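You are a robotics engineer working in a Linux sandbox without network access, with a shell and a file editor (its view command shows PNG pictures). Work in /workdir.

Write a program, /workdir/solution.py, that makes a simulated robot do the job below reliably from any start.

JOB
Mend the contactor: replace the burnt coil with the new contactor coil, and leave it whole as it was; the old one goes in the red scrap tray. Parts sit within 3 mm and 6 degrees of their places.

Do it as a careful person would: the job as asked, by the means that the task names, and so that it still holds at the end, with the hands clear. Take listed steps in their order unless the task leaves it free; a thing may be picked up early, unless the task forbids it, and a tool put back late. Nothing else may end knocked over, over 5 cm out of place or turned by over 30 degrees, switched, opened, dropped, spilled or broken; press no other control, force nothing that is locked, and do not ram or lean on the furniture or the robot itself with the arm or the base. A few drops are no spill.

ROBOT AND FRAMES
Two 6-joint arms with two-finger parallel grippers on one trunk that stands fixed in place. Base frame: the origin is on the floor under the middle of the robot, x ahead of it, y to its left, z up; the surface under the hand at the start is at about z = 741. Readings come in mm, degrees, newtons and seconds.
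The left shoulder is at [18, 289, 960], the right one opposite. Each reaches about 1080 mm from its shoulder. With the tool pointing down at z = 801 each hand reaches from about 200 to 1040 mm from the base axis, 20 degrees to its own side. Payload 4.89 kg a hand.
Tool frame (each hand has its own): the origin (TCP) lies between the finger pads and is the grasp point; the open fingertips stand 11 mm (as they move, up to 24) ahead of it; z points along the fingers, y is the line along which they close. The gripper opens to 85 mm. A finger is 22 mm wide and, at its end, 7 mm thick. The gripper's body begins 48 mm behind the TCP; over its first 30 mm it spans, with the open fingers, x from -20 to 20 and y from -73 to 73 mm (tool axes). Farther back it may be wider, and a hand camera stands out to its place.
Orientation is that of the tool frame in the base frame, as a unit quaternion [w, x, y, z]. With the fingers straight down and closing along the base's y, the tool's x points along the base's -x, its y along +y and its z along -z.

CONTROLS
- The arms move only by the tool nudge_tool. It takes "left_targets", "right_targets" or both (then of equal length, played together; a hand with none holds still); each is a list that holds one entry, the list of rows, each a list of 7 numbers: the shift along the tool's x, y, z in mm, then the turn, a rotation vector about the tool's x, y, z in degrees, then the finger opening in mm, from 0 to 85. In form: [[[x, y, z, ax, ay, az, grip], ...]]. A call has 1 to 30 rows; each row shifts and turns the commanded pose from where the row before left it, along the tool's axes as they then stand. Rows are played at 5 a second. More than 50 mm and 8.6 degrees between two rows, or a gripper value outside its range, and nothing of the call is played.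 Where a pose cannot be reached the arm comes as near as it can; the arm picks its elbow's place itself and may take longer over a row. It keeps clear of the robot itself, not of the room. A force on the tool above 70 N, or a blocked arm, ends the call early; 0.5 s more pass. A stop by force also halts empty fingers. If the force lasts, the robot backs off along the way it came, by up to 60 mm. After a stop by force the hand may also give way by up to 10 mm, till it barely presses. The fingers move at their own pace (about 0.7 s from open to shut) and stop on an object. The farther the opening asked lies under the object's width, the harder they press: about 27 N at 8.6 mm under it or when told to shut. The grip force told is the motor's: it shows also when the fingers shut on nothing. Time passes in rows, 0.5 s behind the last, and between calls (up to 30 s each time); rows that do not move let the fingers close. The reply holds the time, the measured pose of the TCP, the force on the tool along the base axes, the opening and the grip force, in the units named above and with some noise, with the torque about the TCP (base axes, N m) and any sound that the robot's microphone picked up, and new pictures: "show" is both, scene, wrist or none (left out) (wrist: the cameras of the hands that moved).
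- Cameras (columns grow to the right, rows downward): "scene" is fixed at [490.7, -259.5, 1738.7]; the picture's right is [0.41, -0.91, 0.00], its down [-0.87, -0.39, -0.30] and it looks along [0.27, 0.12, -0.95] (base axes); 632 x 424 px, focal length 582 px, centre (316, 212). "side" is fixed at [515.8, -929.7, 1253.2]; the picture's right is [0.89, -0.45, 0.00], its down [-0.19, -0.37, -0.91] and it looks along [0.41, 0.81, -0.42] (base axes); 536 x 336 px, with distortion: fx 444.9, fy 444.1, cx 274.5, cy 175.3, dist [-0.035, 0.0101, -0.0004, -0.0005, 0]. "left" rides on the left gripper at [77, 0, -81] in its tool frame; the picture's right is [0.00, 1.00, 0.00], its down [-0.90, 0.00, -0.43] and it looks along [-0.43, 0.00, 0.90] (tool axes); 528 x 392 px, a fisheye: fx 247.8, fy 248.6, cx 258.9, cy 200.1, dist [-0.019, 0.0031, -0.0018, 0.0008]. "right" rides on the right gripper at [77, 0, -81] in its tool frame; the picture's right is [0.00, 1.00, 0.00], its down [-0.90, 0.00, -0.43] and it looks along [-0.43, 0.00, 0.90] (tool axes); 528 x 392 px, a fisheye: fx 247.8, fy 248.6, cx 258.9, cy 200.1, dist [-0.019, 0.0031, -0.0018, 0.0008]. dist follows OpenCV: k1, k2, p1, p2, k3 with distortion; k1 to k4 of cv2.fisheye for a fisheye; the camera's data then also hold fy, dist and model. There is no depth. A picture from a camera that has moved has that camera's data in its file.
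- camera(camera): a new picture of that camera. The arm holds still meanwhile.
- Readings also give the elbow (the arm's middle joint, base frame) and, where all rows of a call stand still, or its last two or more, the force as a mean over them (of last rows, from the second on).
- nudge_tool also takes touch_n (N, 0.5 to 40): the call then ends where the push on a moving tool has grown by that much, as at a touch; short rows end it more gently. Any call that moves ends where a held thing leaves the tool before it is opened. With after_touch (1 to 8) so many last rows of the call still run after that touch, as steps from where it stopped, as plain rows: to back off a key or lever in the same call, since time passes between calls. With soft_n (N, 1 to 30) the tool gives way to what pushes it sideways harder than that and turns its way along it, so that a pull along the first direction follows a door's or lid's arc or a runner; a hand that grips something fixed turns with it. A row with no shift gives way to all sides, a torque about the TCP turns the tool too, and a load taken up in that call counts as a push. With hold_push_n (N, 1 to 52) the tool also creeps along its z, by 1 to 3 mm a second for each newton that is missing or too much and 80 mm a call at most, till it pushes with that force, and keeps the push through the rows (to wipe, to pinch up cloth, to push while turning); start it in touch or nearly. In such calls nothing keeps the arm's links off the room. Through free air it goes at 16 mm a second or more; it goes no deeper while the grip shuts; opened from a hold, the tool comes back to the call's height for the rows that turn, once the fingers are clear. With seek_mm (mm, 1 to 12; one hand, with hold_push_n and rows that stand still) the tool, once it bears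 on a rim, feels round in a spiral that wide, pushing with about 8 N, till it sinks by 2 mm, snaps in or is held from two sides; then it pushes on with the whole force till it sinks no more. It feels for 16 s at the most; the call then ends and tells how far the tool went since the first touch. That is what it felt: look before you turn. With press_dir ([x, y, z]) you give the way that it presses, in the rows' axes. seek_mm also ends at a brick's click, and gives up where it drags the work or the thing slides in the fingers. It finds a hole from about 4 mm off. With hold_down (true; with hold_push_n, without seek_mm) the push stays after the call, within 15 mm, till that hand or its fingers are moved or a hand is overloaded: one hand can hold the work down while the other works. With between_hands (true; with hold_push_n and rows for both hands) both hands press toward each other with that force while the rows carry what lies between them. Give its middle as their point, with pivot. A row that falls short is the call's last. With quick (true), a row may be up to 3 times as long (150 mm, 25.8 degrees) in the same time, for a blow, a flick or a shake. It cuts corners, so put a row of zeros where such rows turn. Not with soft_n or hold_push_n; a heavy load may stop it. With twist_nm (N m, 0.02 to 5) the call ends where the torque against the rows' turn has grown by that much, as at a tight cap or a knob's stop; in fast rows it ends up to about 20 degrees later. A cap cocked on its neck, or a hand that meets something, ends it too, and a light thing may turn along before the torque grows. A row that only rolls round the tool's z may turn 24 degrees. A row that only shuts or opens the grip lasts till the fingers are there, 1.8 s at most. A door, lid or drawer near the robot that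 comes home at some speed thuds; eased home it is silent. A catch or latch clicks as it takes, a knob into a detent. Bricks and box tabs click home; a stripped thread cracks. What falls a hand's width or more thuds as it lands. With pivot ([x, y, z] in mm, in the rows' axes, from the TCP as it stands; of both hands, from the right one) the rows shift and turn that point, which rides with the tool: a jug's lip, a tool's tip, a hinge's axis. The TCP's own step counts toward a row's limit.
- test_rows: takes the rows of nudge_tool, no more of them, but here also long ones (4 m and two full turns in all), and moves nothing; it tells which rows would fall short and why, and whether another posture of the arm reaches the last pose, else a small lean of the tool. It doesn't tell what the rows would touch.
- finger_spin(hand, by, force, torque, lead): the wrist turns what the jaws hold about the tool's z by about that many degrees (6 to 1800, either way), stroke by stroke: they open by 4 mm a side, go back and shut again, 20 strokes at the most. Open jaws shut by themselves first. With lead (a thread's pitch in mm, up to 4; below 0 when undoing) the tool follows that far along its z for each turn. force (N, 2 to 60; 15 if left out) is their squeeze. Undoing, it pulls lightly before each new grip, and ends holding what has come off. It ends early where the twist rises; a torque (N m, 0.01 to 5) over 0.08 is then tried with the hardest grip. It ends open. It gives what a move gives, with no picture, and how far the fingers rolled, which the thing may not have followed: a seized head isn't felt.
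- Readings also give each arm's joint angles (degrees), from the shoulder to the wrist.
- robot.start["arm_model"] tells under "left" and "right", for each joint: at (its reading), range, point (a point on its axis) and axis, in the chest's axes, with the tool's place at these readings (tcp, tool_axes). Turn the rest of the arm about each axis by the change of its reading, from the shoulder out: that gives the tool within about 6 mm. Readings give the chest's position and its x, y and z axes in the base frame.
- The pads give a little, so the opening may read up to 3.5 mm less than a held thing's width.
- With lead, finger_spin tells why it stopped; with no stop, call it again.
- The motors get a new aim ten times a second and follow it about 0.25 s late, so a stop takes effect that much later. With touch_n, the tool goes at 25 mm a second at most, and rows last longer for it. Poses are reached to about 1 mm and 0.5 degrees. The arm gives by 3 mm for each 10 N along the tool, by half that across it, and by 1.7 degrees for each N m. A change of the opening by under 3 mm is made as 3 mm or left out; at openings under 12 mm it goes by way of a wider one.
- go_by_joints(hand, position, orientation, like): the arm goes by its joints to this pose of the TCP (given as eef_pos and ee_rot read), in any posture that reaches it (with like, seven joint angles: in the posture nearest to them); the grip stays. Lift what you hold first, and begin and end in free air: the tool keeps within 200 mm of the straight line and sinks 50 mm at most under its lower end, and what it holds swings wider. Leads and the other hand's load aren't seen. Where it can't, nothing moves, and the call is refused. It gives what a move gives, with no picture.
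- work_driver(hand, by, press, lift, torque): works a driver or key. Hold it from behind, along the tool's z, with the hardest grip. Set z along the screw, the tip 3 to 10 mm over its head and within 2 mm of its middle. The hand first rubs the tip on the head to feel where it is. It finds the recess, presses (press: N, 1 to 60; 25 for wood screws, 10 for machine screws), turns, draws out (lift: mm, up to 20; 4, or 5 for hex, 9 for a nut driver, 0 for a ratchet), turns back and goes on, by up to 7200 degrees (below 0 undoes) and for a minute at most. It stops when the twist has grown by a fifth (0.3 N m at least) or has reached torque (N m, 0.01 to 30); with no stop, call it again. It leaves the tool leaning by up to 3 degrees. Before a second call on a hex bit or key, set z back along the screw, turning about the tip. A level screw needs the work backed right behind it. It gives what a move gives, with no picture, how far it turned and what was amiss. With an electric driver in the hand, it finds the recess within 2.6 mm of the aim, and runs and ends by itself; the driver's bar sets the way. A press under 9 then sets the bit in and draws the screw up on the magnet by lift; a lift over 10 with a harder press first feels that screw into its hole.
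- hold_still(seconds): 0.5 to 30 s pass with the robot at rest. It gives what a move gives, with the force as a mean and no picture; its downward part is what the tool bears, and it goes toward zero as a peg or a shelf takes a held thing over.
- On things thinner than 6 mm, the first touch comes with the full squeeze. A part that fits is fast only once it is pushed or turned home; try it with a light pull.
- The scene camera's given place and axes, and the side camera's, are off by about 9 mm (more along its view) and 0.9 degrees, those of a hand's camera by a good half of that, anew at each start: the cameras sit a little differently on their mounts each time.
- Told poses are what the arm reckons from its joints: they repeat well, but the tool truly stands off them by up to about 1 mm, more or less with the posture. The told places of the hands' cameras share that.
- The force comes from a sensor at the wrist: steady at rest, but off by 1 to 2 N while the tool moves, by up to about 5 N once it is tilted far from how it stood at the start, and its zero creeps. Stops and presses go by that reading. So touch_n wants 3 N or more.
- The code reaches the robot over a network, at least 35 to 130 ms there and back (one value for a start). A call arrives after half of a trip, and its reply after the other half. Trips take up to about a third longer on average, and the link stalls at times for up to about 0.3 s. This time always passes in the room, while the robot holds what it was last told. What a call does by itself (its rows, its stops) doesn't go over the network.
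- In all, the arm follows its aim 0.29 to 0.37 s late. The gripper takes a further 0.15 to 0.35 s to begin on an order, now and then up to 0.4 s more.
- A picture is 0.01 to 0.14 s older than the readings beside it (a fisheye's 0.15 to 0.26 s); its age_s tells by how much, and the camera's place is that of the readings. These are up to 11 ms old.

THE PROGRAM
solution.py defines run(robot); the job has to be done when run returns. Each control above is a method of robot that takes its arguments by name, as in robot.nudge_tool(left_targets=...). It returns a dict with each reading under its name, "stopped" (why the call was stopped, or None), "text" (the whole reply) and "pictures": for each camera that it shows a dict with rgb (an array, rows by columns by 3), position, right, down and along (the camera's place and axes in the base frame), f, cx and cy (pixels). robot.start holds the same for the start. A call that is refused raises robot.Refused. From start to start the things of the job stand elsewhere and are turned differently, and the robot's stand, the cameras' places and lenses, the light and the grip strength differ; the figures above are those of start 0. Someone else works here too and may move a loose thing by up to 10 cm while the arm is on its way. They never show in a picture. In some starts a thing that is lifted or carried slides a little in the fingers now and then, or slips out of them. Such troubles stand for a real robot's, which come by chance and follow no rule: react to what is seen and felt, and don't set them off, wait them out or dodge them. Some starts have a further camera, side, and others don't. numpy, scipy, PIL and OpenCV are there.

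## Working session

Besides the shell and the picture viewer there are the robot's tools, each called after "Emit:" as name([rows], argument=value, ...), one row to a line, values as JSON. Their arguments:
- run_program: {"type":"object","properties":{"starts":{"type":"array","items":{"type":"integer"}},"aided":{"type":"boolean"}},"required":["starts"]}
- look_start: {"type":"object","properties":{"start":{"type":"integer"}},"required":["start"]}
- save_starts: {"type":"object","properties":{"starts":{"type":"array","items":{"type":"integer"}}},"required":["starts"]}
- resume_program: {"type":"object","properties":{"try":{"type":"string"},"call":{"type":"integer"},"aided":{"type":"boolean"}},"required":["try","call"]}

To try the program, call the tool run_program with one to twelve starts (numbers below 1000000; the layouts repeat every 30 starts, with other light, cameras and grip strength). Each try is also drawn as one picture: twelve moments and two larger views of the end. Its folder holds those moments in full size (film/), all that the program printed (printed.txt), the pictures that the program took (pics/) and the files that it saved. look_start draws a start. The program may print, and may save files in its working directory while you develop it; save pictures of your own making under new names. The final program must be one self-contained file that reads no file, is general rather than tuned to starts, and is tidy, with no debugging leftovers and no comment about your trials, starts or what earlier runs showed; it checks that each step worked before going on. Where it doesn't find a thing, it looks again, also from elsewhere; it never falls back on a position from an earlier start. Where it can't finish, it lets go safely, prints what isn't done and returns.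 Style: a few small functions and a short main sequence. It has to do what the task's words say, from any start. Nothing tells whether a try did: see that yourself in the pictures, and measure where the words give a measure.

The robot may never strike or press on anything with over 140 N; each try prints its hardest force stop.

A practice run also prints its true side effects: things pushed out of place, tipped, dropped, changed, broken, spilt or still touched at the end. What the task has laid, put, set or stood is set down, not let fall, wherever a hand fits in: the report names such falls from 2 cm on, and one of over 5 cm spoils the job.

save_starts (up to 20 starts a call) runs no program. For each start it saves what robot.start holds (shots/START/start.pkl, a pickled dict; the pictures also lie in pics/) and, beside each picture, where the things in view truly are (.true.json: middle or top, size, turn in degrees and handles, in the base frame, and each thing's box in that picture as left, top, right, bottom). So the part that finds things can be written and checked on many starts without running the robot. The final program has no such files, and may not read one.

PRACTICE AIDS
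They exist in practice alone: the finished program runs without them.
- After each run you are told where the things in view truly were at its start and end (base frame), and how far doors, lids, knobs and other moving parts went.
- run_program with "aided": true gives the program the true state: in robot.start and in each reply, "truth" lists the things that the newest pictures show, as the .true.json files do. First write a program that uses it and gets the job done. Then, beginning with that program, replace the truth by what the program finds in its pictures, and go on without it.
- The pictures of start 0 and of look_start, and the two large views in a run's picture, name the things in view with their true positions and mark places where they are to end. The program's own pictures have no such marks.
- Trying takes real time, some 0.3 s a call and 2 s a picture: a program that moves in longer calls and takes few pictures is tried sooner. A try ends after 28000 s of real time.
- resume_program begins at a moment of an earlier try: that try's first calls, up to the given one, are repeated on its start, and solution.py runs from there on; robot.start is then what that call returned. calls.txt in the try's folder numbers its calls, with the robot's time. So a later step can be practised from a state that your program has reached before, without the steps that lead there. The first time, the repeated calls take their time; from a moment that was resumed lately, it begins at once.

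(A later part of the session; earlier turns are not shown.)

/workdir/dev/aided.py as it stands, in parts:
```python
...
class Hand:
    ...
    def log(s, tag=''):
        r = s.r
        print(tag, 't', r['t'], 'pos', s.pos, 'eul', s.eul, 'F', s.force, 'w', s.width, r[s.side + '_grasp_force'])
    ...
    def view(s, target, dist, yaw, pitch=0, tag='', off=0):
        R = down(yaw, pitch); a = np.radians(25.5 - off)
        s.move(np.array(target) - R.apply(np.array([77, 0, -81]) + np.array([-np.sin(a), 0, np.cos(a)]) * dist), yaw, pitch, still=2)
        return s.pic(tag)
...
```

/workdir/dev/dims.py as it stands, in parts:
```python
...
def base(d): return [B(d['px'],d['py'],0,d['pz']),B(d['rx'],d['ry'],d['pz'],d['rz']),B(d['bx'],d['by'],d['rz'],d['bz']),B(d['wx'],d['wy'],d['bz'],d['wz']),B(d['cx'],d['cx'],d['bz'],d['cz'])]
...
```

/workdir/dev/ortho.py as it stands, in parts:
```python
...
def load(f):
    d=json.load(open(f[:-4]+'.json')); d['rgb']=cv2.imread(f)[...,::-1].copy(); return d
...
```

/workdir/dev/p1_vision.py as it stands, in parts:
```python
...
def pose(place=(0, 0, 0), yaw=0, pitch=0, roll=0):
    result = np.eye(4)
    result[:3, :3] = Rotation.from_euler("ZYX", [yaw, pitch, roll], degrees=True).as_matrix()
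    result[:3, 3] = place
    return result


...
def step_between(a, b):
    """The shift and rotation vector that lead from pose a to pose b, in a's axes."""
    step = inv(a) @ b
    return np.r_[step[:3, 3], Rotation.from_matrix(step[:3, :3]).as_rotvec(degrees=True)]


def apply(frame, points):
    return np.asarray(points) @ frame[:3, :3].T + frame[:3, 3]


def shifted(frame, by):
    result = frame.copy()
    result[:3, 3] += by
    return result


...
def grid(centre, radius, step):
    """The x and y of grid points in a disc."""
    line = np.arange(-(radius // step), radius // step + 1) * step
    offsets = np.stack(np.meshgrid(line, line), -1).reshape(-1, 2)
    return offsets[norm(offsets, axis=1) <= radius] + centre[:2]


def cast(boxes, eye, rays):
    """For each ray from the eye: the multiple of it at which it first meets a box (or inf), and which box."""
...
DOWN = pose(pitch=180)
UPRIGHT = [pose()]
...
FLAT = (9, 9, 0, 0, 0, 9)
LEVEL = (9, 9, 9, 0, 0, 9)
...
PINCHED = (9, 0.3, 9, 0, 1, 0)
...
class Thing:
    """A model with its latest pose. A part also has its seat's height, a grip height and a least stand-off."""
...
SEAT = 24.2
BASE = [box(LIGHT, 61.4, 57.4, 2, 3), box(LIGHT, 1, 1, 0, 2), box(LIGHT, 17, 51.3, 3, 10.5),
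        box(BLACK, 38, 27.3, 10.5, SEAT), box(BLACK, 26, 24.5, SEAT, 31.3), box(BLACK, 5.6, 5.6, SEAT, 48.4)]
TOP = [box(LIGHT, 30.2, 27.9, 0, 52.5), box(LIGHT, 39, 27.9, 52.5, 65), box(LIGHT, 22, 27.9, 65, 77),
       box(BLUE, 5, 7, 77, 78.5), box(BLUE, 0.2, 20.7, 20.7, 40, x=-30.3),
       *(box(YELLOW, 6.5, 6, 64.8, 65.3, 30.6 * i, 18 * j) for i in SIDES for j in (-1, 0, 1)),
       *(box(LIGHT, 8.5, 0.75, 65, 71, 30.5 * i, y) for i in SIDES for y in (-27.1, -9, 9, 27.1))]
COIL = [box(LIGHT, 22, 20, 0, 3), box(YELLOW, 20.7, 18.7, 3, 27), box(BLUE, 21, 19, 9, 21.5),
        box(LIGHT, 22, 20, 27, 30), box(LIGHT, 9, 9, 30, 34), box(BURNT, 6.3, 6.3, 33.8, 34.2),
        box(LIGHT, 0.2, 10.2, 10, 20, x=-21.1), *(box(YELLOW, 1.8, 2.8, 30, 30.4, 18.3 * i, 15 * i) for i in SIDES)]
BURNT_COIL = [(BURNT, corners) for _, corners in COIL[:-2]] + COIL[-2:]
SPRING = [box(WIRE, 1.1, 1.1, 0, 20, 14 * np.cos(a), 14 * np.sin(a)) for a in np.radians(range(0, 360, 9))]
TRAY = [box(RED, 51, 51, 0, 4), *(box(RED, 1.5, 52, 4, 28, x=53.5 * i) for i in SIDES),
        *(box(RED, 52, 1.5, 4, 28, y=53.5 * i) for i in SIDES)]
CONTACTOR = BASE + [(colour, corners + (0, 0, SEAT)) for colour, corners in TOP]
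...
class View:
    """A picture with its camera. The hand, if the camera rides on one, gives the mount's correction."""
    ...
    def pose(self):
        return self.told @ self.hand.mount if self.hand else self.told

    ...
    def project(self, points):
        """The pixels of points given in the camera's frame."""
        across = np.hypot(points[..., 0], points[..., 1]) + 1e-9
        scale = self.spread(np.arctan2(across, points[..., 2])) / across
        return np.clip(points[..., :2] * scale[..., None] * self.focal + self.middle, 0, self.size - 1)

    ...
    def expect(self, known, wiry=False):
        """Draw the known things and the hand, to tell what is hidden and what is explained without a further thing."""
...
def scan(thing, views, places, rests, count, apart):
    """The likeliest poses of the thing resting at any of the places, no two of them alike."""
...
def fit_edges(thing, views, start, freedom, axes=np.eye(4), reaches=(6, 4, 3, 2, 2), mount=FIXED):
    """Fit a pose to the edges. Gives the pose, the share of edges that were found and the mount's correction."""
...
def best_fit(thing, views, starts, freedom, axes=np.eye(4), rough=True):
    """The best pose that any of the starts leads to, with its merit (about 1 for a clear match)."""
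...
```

View /workdir/dev/m1.png

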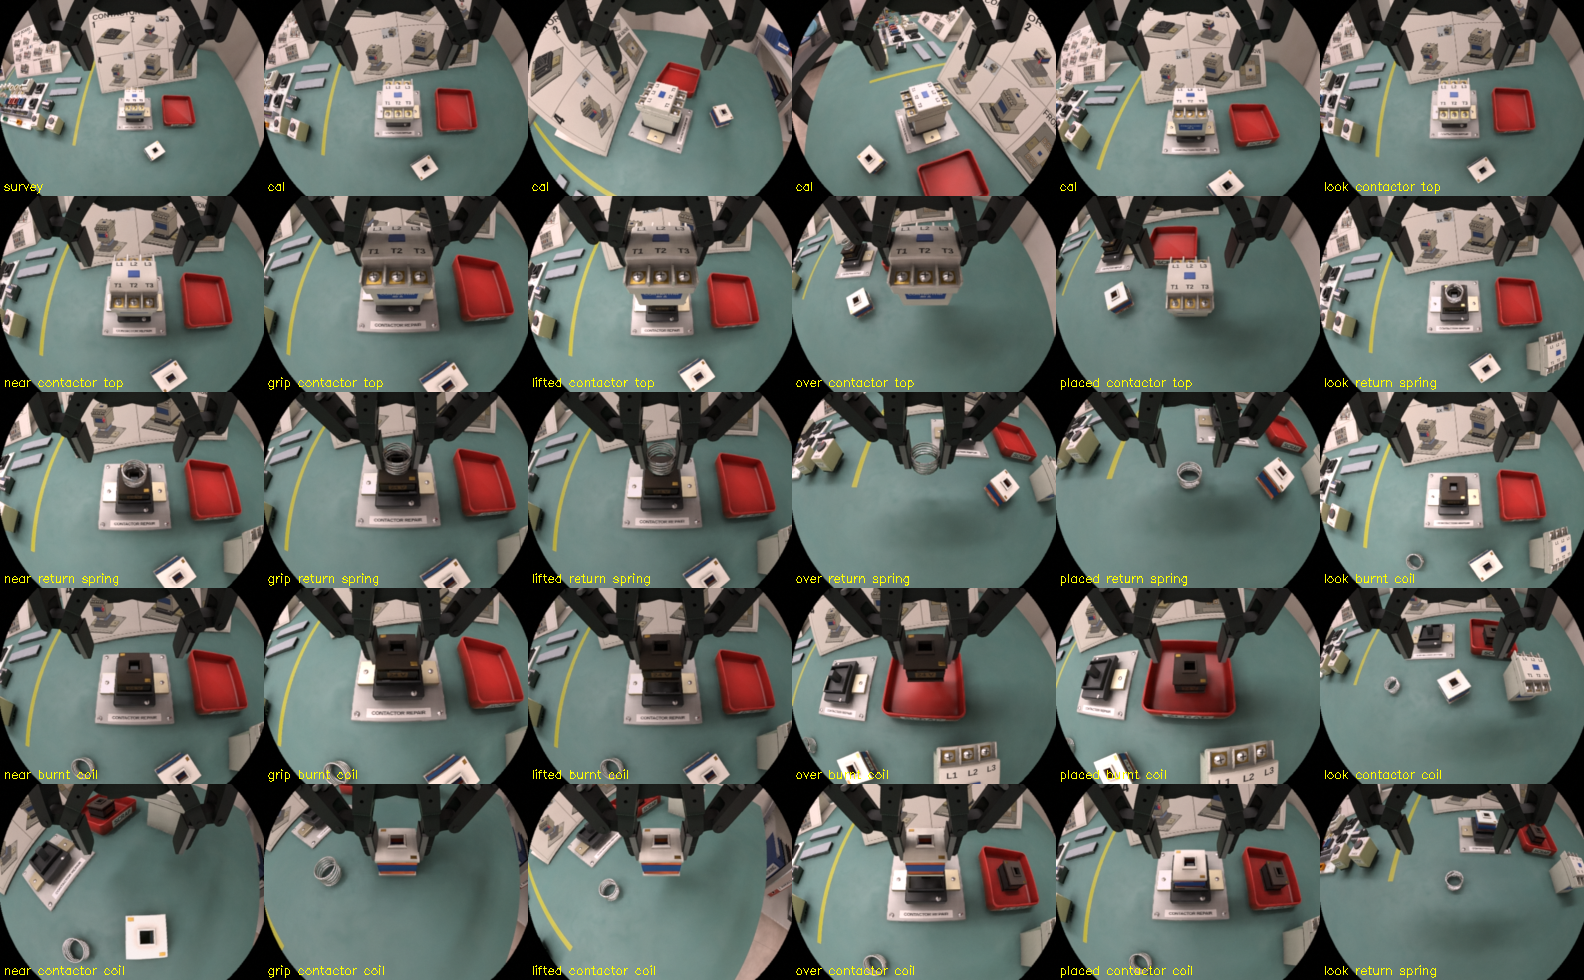

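View /workdir/start0/pics/000_scene.png

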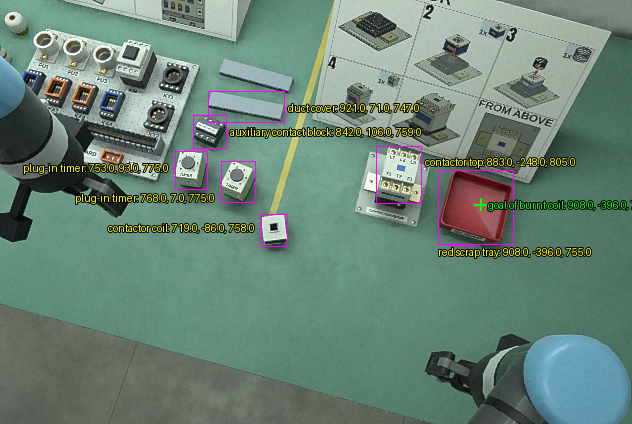

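```bash
cd /workdir && cat > dev/tlib.py <<'E'
import sys,pickle,json,time,glob
sys.path.insert(0,'/workdir/dev')
from p1_vision import *
np.set_printoptions(suppress=True,precision=1,linewidth=170)
class H: pass
def things():
    return {'contactor top':Thing('top',TOP),'contactor coil':Thing('coil',COIL),'burnt coil':Thing('burnt',BURNT_COIL),'return spring':Thing('spring',SPRING),'red scrap tray':Thing('tray',TRAY)}
def tr(l,name):
    for t in l['truth']:
        if t['name']==name: return t
def tpose(t): return pose((*t['centre'][:2],t['foot_top_z'][0]),t['yaw']+90)
def tool(l):
    T=np.eye(4);T[:3,:3]=Rotation.from_quat(l['quat'],scalar_first=True).as_matrix();T[:3,3]=l['pos'];return T
def mkview(l,h):
    h.width=l['width'];h.pose=tool(l);return View(l['pic'],h)
def yaw(T): return np.degrees(np.arctan2(T[1,0],T[0,0]))
def err(T,G): return np.r_[T[:3,3]-G[:3,3],(yaw(T)-yaw(G)+180)%360-180]
def calibrate(L,h,rng=np.random.default_rng(0)):
    W=Thing('c',CONTACTOR);h.mount=np.eye(4)
    V=[mkview(l,h) for l in L if l['tag'] in('survey','cal')]
    for v in V: v.expect([])
    G=shifted(tpose(tr(L[1],'contactor top')),(0,0,-SEAT))
    S=shifted(G@pose(yaw=rng.normal()*4),(*rng.normal(size=2)*15,741-G[2,3]))
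    g=grid(S[:3,3],60,8);S=scan(W,V[:1],np.c_[g,np.full(len(g),741)],UPRIGHT,1,0)[0]
    ms=[best_fit(W,V[:1],[S@pose(yaw=a)],FLAT) for a in (0,90,180,270)]
    T,m=max(ms,key=lambda f:f[1])
    T2,sup,M=fit_edges(W,V,T,LEVEL,reaches=(12,12,9,9,7,5,4,3,2,2),mount=(9,9,9,1,1,1));h.mount=M
    return T2,G,sup,[(round(err(a,G)[3]),round(b,2)) for a,b in ms],V
def draw(view,items,rgb,k=2):
    im=cv2.resize(np.ascontiguousarray(rgb[...,::-1]),None,fx=k,fy=k,interpolation=cv2.INTER_CUBIC)
    for th,T,col in items:
        rel=inv(view.pose)@T;eye=inv(rel)[:3,3]
        seen=cast(th.boxes+[[.15],[-.15]],eye,th.points-eye)[0]>1
        for p in view.project(apply(rel,th.points[seen])): cv2.circle(im,tuple(int(x) for x in (p+.5)*k),1,col,-1)
    return im
E
cat > dev/t2.py <<'E'
from tlib import *
rng=np.random.default_rng(1)
R={}
for s in sys.argv[1:]:
    L=pickle.load(open(f'runs/008_start{s}/log.pkl','rb'));h=H();t0=time.time()
    B,G,sup,ms,V=calibrate(L,h)
    print(s,'cal',err(B,G),'%.2f'%sup,[(a,float(b)) for a,b in ms],step_between(np.eye(4),h.mount),'%.1fs'%(time.time()-t0))
    TH=things();base=Thing('b',BASE);base.pose=B
    for l in L[6:]:
        kind,_,name=l['tag'].partition(' ')
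        if name not in TH or tr(l,name) is None or tr(l,name)['tilt']>10: continue
        for n,t in TH.items():
            if tr(l,n): t.pose=tpose(tr(l,n))
        th=TH[name];t0=time.time();v=mkview(l,h);v.expect([base]+[t for t in TH.values() if t is not th and t.pose is not None],th.wiry);t1=time.time()
        held=kind in('grip','lifted','over')
        if held: S=shifted(th.pose,tool(l)[:3,:3]@(rng.normal(size=3)*(1,0,3)));T,m=best_fit(th,[v],[S],PINCHED,tool(l))
        else: S=shifted(th.pose@pose(yaw=rng.normal()*4),(*rng.normal(size=2)*4,0));T,m=best_fit(th,[v],[S],FLAT)
        e=err(T,th.pose);e[:3]=e[:3]@pose(yaw=yaw(tool(l)@DOWN))[:3,:3]
        R.setdefault((name,kind),[]).append([*e,m,t1-t0,time.time()-t1])
np.set_printoptions(precision=2)
for k,v in sorted(R.items()):
    v=np.array(v);print('%-15s %-7s'%k,len(v),'mean',v[:,:4].mean(0),'max',np.abs(v[:,:4]).max(0),'merit %.2f..%.2f'%(v[:,4].min(),v[:,4].max()),v[:,5:].mean(0))
E
python3 dev/t2.py 0 2 5 6 8 9 12 19
```

```text
0 cal [ 1.  -0.2  0.7 -0.3] 0.73 [(180, 0.61), (-92, 0.32), (0, 0.63), (88, 0.32)] [ 3.1  3.2 -9.6  0.   0.4  0.3] 0.9s
2 cal [-0.5 -0.4 -0.8  0.3] 0.66 [(1, 0.68), (90, 0.39), (-179, 0.66), (-90, 0.39)] [-2.  -3.  -5.1 -0.2  0.2  0.2] 1.0s
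5 cal [-0.7  1.5  0.3  0.2] 0.72 [(-180, 0.8), (-89, 0.44), (0, 0.82), (90, 0.45)] [-3.7 -0.1 -9.7  0.3  0.6  0.5] 0.9s
6 cal [0.3 0.1 0.7 0.6] 0.70 [(0, 0.79), (95, 0.37), (-180, 0.78), (-85, 0.38)] [ 4.4  3.1 -1.4 -0.3  0.4 -0.2] 1.0s
8 cal [-0.4  0.  -0.9  0.3] 0.72 [(180, 0.83), (-90, 0.45), (0, 0.85), (90, 0.45)] [ 3.1  1.  -0.7 -0.3 -0.3 -0.1] 0.8s
9 cal [-0.7  0.   0.1 -0.1] 0.74 [(0, 0.99), (90, 0.55), (180, 0.97), (-90, 0.55)] [ 5.1 -0.9 -6.6 -0.3  0.2 -0.1] 0.9s
12 cal [-0.1  0.4  0.3  1. ] 0.67 [(-179, 0.84), (-89, 0.54), (2, 0.86), (91, 0.54)] [-6.5 -4.4 -1.2 -0.6 -0.3 -0.2] 0.9s
19 cal [-0.8  0.8 -0.1  0.1] 0.75 [(0, 0.93), (90, 0.48), (180, 0.91), (-90, 0.48)] [-5.1  2.  -0.1 -0.3 -0.2 -0.2] 0.9s
burnt coil      grip    9 mean [ 3.23  0.1  -1.49  0.03] max [12.27  0.29  9.98  0.16] merit 0.42..0.84 [0.12 0.02]
burnt coil      lifted  8 mean [ 7.32  0.06 -1.7   0.02] max [12.32  0.12 13.41  0.11] merit 0.45..0.75 [0.12 0.02]
burnt coil      look    9 mean [-0.37  0.28 -0.    0.04] max [1.44 1.72 0.   1.1 ] merit 0.61..0.88 [0.12 0.02]
burnt coil      lost    1 mean [-0.73  0.52 -0.    0.45] max [0.73 0.52 0.   0.45] merit 0.78..0.78 [0.15 0.02]
burnt coil      near    9 mean [ 0.04  0.21 -0.    0.08] max [3.9  1.79 0.   1.1 ] merit 0.54..0.90 [0.13 0.02]
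burnt coil      over    7 mean [ 5.33  0.08 -3.94  0.01] max [9.88 0.39 7.58 0.02] merit 0.71..0.96 [0.11 0.02]
burnt coil      placed  7 mean [0.07 0.44 0.   0.13] max [0.76 2.05 0.   0.34] merit 0.85..1.07 [0.12 0.02]
contactor coil  grip    7 mean [-0.42  0.12  0.44 -0.  ] max [1.68 0.4  1.53 0.  ] merit 0.92..1.09 [0.11 0.02]
contactor coil  lifted  7 mean [ 0.04 -0.05  0.22  0.  ] max [1.26 0.28 1.9  0.01] merit 0.87..1.04 [0.11 0.02]
contactor coil  look    7 mean [-0.15  0.41  0.    0.03] max [1.3  1.28 0.   0.74] merit 1.04..1.13 [0.11 0.02]
contactor coil  near    7 mean [0.05 0.17 0.   0.09] max [1.27 0.96 0.   0.48] merit 0.99..1.14 [0.11 0.02]
contactor coil  over    7 mean [-0.64  0.08  0.68  0.  ] max [1.48 0.25 3.22 0.  ] merit 0.67..1.09 [0.11 0.02]
contactor coil  placed  7 mean [-0.17  0.21 -0.    0.21] max [1.07 1.72 0.   0.55] merit 0.85..0.99 [0.12 0.02]
contactor top   grip    15 mean [2.43 0.08 0.9  0.01] max [22.15  0.76 10.66  0.12] merit 0.37..1.04 [0.11 0.03]
contactor top   lifted  15 mean [2.71 0.23 0.69 0.  ] max [14.87  0.72  4.19  0.06] merit 0.47..1.01 [0.11 0.03]
contactor top   look    15 mean [-0.22  0.38 -0.    0.18] max [1.46 2.13 0.   2.95] merit 0.69..1.06 [0.11 0.03]
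contactor top   near    15 mean [-0.11  0.06 -0.    0.35] max [1.48 1.59 0.   1.92] merit 0.57..1.08 [0.11 0.03]
contactor top   over    15 mean [6.7  0.01 2.29 0.  ] max [30.36  0.68 12.66  0.08] merit 0.49..0.98 [0.11 0.03]
contactor top   placed  15 mean [-0.13  0.31 -0.    0.12] max [3.8  1.6  0.   1.65] merit 0.44..1.08 [0.11 0.03]
return spring   grip    15 mean [ 3.49  0.   -4.27  0.  ] max [6.3  0.05 7.72 0.03] merit 0.76..1.20 [0.12 0.08]
return spring   lifted  15 mean [ 1.94  0.   -2.55 -0.  ] max [5.59 0.03 7.66 0.02] merit 0.79..1.15 [0.12 0.08]
return spring   look    15 mean [ 0.41  0.72  0.   -2.57] max [ 2.24  2.37  0.   37.59] merit 0.39..0.91 [0.11 0.08]
return spring   near    15 mean [ 0.12  0.7   0.   -0.03] max [ 2.39  2.51  0.   28.93] merit 0.62..1.22 [0.12 0.08]
return spring   over    15 mean [ 2.16  0.   -2.64  0.  ] max [6.04 0.02 7.42 0.01] merit 0.87..1.16 [0.12 0.08]
return spring   placed  15 mean [ -0.02   0.1    0.   -11.19] max [ 1.75  2.04  0.   30.52] merit 0.23..1.04 [0.11 0.08]
```

```bash
cd /workdir && cat > dev/t3.py <<'E'
from tlib import *
rng=np.random.default_rng(1)
ims=[]
R={}
for s in sys.argv[1:]:
    L=pickle.load(open(f'runs/008_start{s}/log.pkl','rb'));h=H();t0=time.time()
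    B,G,sup,ms,V=calibrate(L,h)
    TH=things();base=Thing('b',BASE);base.pose=B
    for l in L[6:]:
        kind,_,name=l['tag'].partition(' ')
        if name not in TH or tr(l,name) is None or tr(l,name)['tilt']>10: continue
        for n,t in TH.items():
            if tr(l,n): t.pose=tpose(tr(l,n))
        th=TH[name];v=mkview(l,h);v.expect([base]+[t for t in TH.values() if t is not th and t.pose is not None],th.wiry)
        held=kind in('grip','lifted','over')
        if held: continue
        F=[best_fit(th,[v],[shifted(th.pose@pose(yaw=rng.normal()*4),(*rng.normal(size=2)*4,0))],FLAT) for i in range(6)]
        T,m=max(F,key=lambda f:f[1])
        sp=max(norm(f[0][:3,3]-T[:3,3]) for f in F)
        e=err(T,th.pose);e[:3]=e[:3]@pose(yaw=yaw(tool(l)@DOWN))[:3,:3]
        R.setdefault((name,kind),[]).append([*e[:2],e[3],m,sp,np.mean([norm(f[0][:3,3]-T[:3,3])>.7 for f in F])])
        if kind=='near' and (sp>1.5 or th.wiry and norm(e[:2])>1.7) and len(ims)<15:
            W=min(F,key=lambda f:f[1])[0]
            im=draw(v,[(th,W,(0,0,255)),(th,T,(0,255,0))][th.wiry:],l['pic']['rgb'],3);c=(v.project(apply(inv(v.pose),th.centre))*3).astype(int);r=int(th.radius*4.5)
            im=cv2.resize(cv2.getRectSubPix(im,(2*r,2*r),tuple(map(float,c))),(300,300),interpolation=cv2.INTER_AREA)[::-1,::-1].copy();cv2.putText(im,'%s %s'%(s,e[:2]),(3,290),0,.5,(0,255,255));ims.append(im)
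np.set_printoptions(precision=2)
for k,v in sorted(R.items()):
    v=np.array(v);print('%-15s %-7s'%k,len(v),'mean',v[:,:3].mean(0),'sd',v[:,:3].std(0),'merit %.2f..%.2f spread %.1f bad %.2f'%(v[:,3].min(),v[:,3].max(),v[:,4].max(),v[:,5].mean()))
while len(ims)%5: ims.append(ims[0]*0)
cv2.imwrite('dev/m1.png',np.vstack([np.hstack(ims[i:i+5]) for i in range(0,len(ims),5)]))
E
python3 dev/t3.py 0 2 5 6 8 9 12 19
```

```text
burnt coil      look    9 mean [-0.37  0.29  0.06] sd [0.88 0.7  0.6 ] merit 0.61..0.88 spread 3.3 bad 0.07
burnt coil      lost    1 mean [-0.73  0.51  0.45] sd [0. 0. 0.] merit 0.78..0.78 spread 0.0 bad 0.00
burnt coil      near    9 mean [-0.37  0.21  0.11] sd [0.72 0.72 0.47] merit 0.62..0.90 spread 3.7 bad 0.07
burnt coil      placed  7 mean [0.02 0.44 0.1 ] sd [0.52 0.71 0.24] merit 0.85..1.10 spread 6.3 bad 0.07
contactor coil  look    7 mean [-0.15  0.41  0.01] sd [0.77 0.73 0.46] merit 1.04..1.13 spread 0.1 bad 0.00
contactor coil  near    7 mean [0.05 0.17 0.1 ] sd [0.93 0.56 0.24] merit 0.99..1.14 spread 0.0 bad 0.00
contactor coil  placed  7 mean [-0.18  0.2   0.22] sd [0.7  0.74 0.27] merit 0.85..1.00 spread 0.0 bad 0.00
contactor top   look    15 mean [-0.2   0.25  0.24] sd [0.69 0.74 0.35] merit 0.73..1.06 spread 3.5 bad 0.14
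contactor top   near    15 mean [-0.11  0.11  0.23] sd [0.76 0.75 0.32] merit 0.65..1.08 spread 2.1 bad 0.07
contactor top   placed  15 mean [-0.16  0.25  0.24] sd [0.62 0.7  0.27] merit 0.57..1.08 spread 5.5 bad 0.12
return spring   look    15 mean [ 0.39  0.72 -0.48] sd [ 0.83  0.9  27.86] merit 0.40..0.91 spread 0.5 bad 0.00
return spring   near    15 mean [0.19 0.69 5.76] sd [ 0.99  0.96 17.39] merit 0.63..1.22 spread 0.7 bad 0.01
return spring   placed  15 mean [-0.08  0.42 -1.28] sd [ 0.86  1.09 20.97] merit 0.23..1.04 spread 6.5 bad 0.06
```

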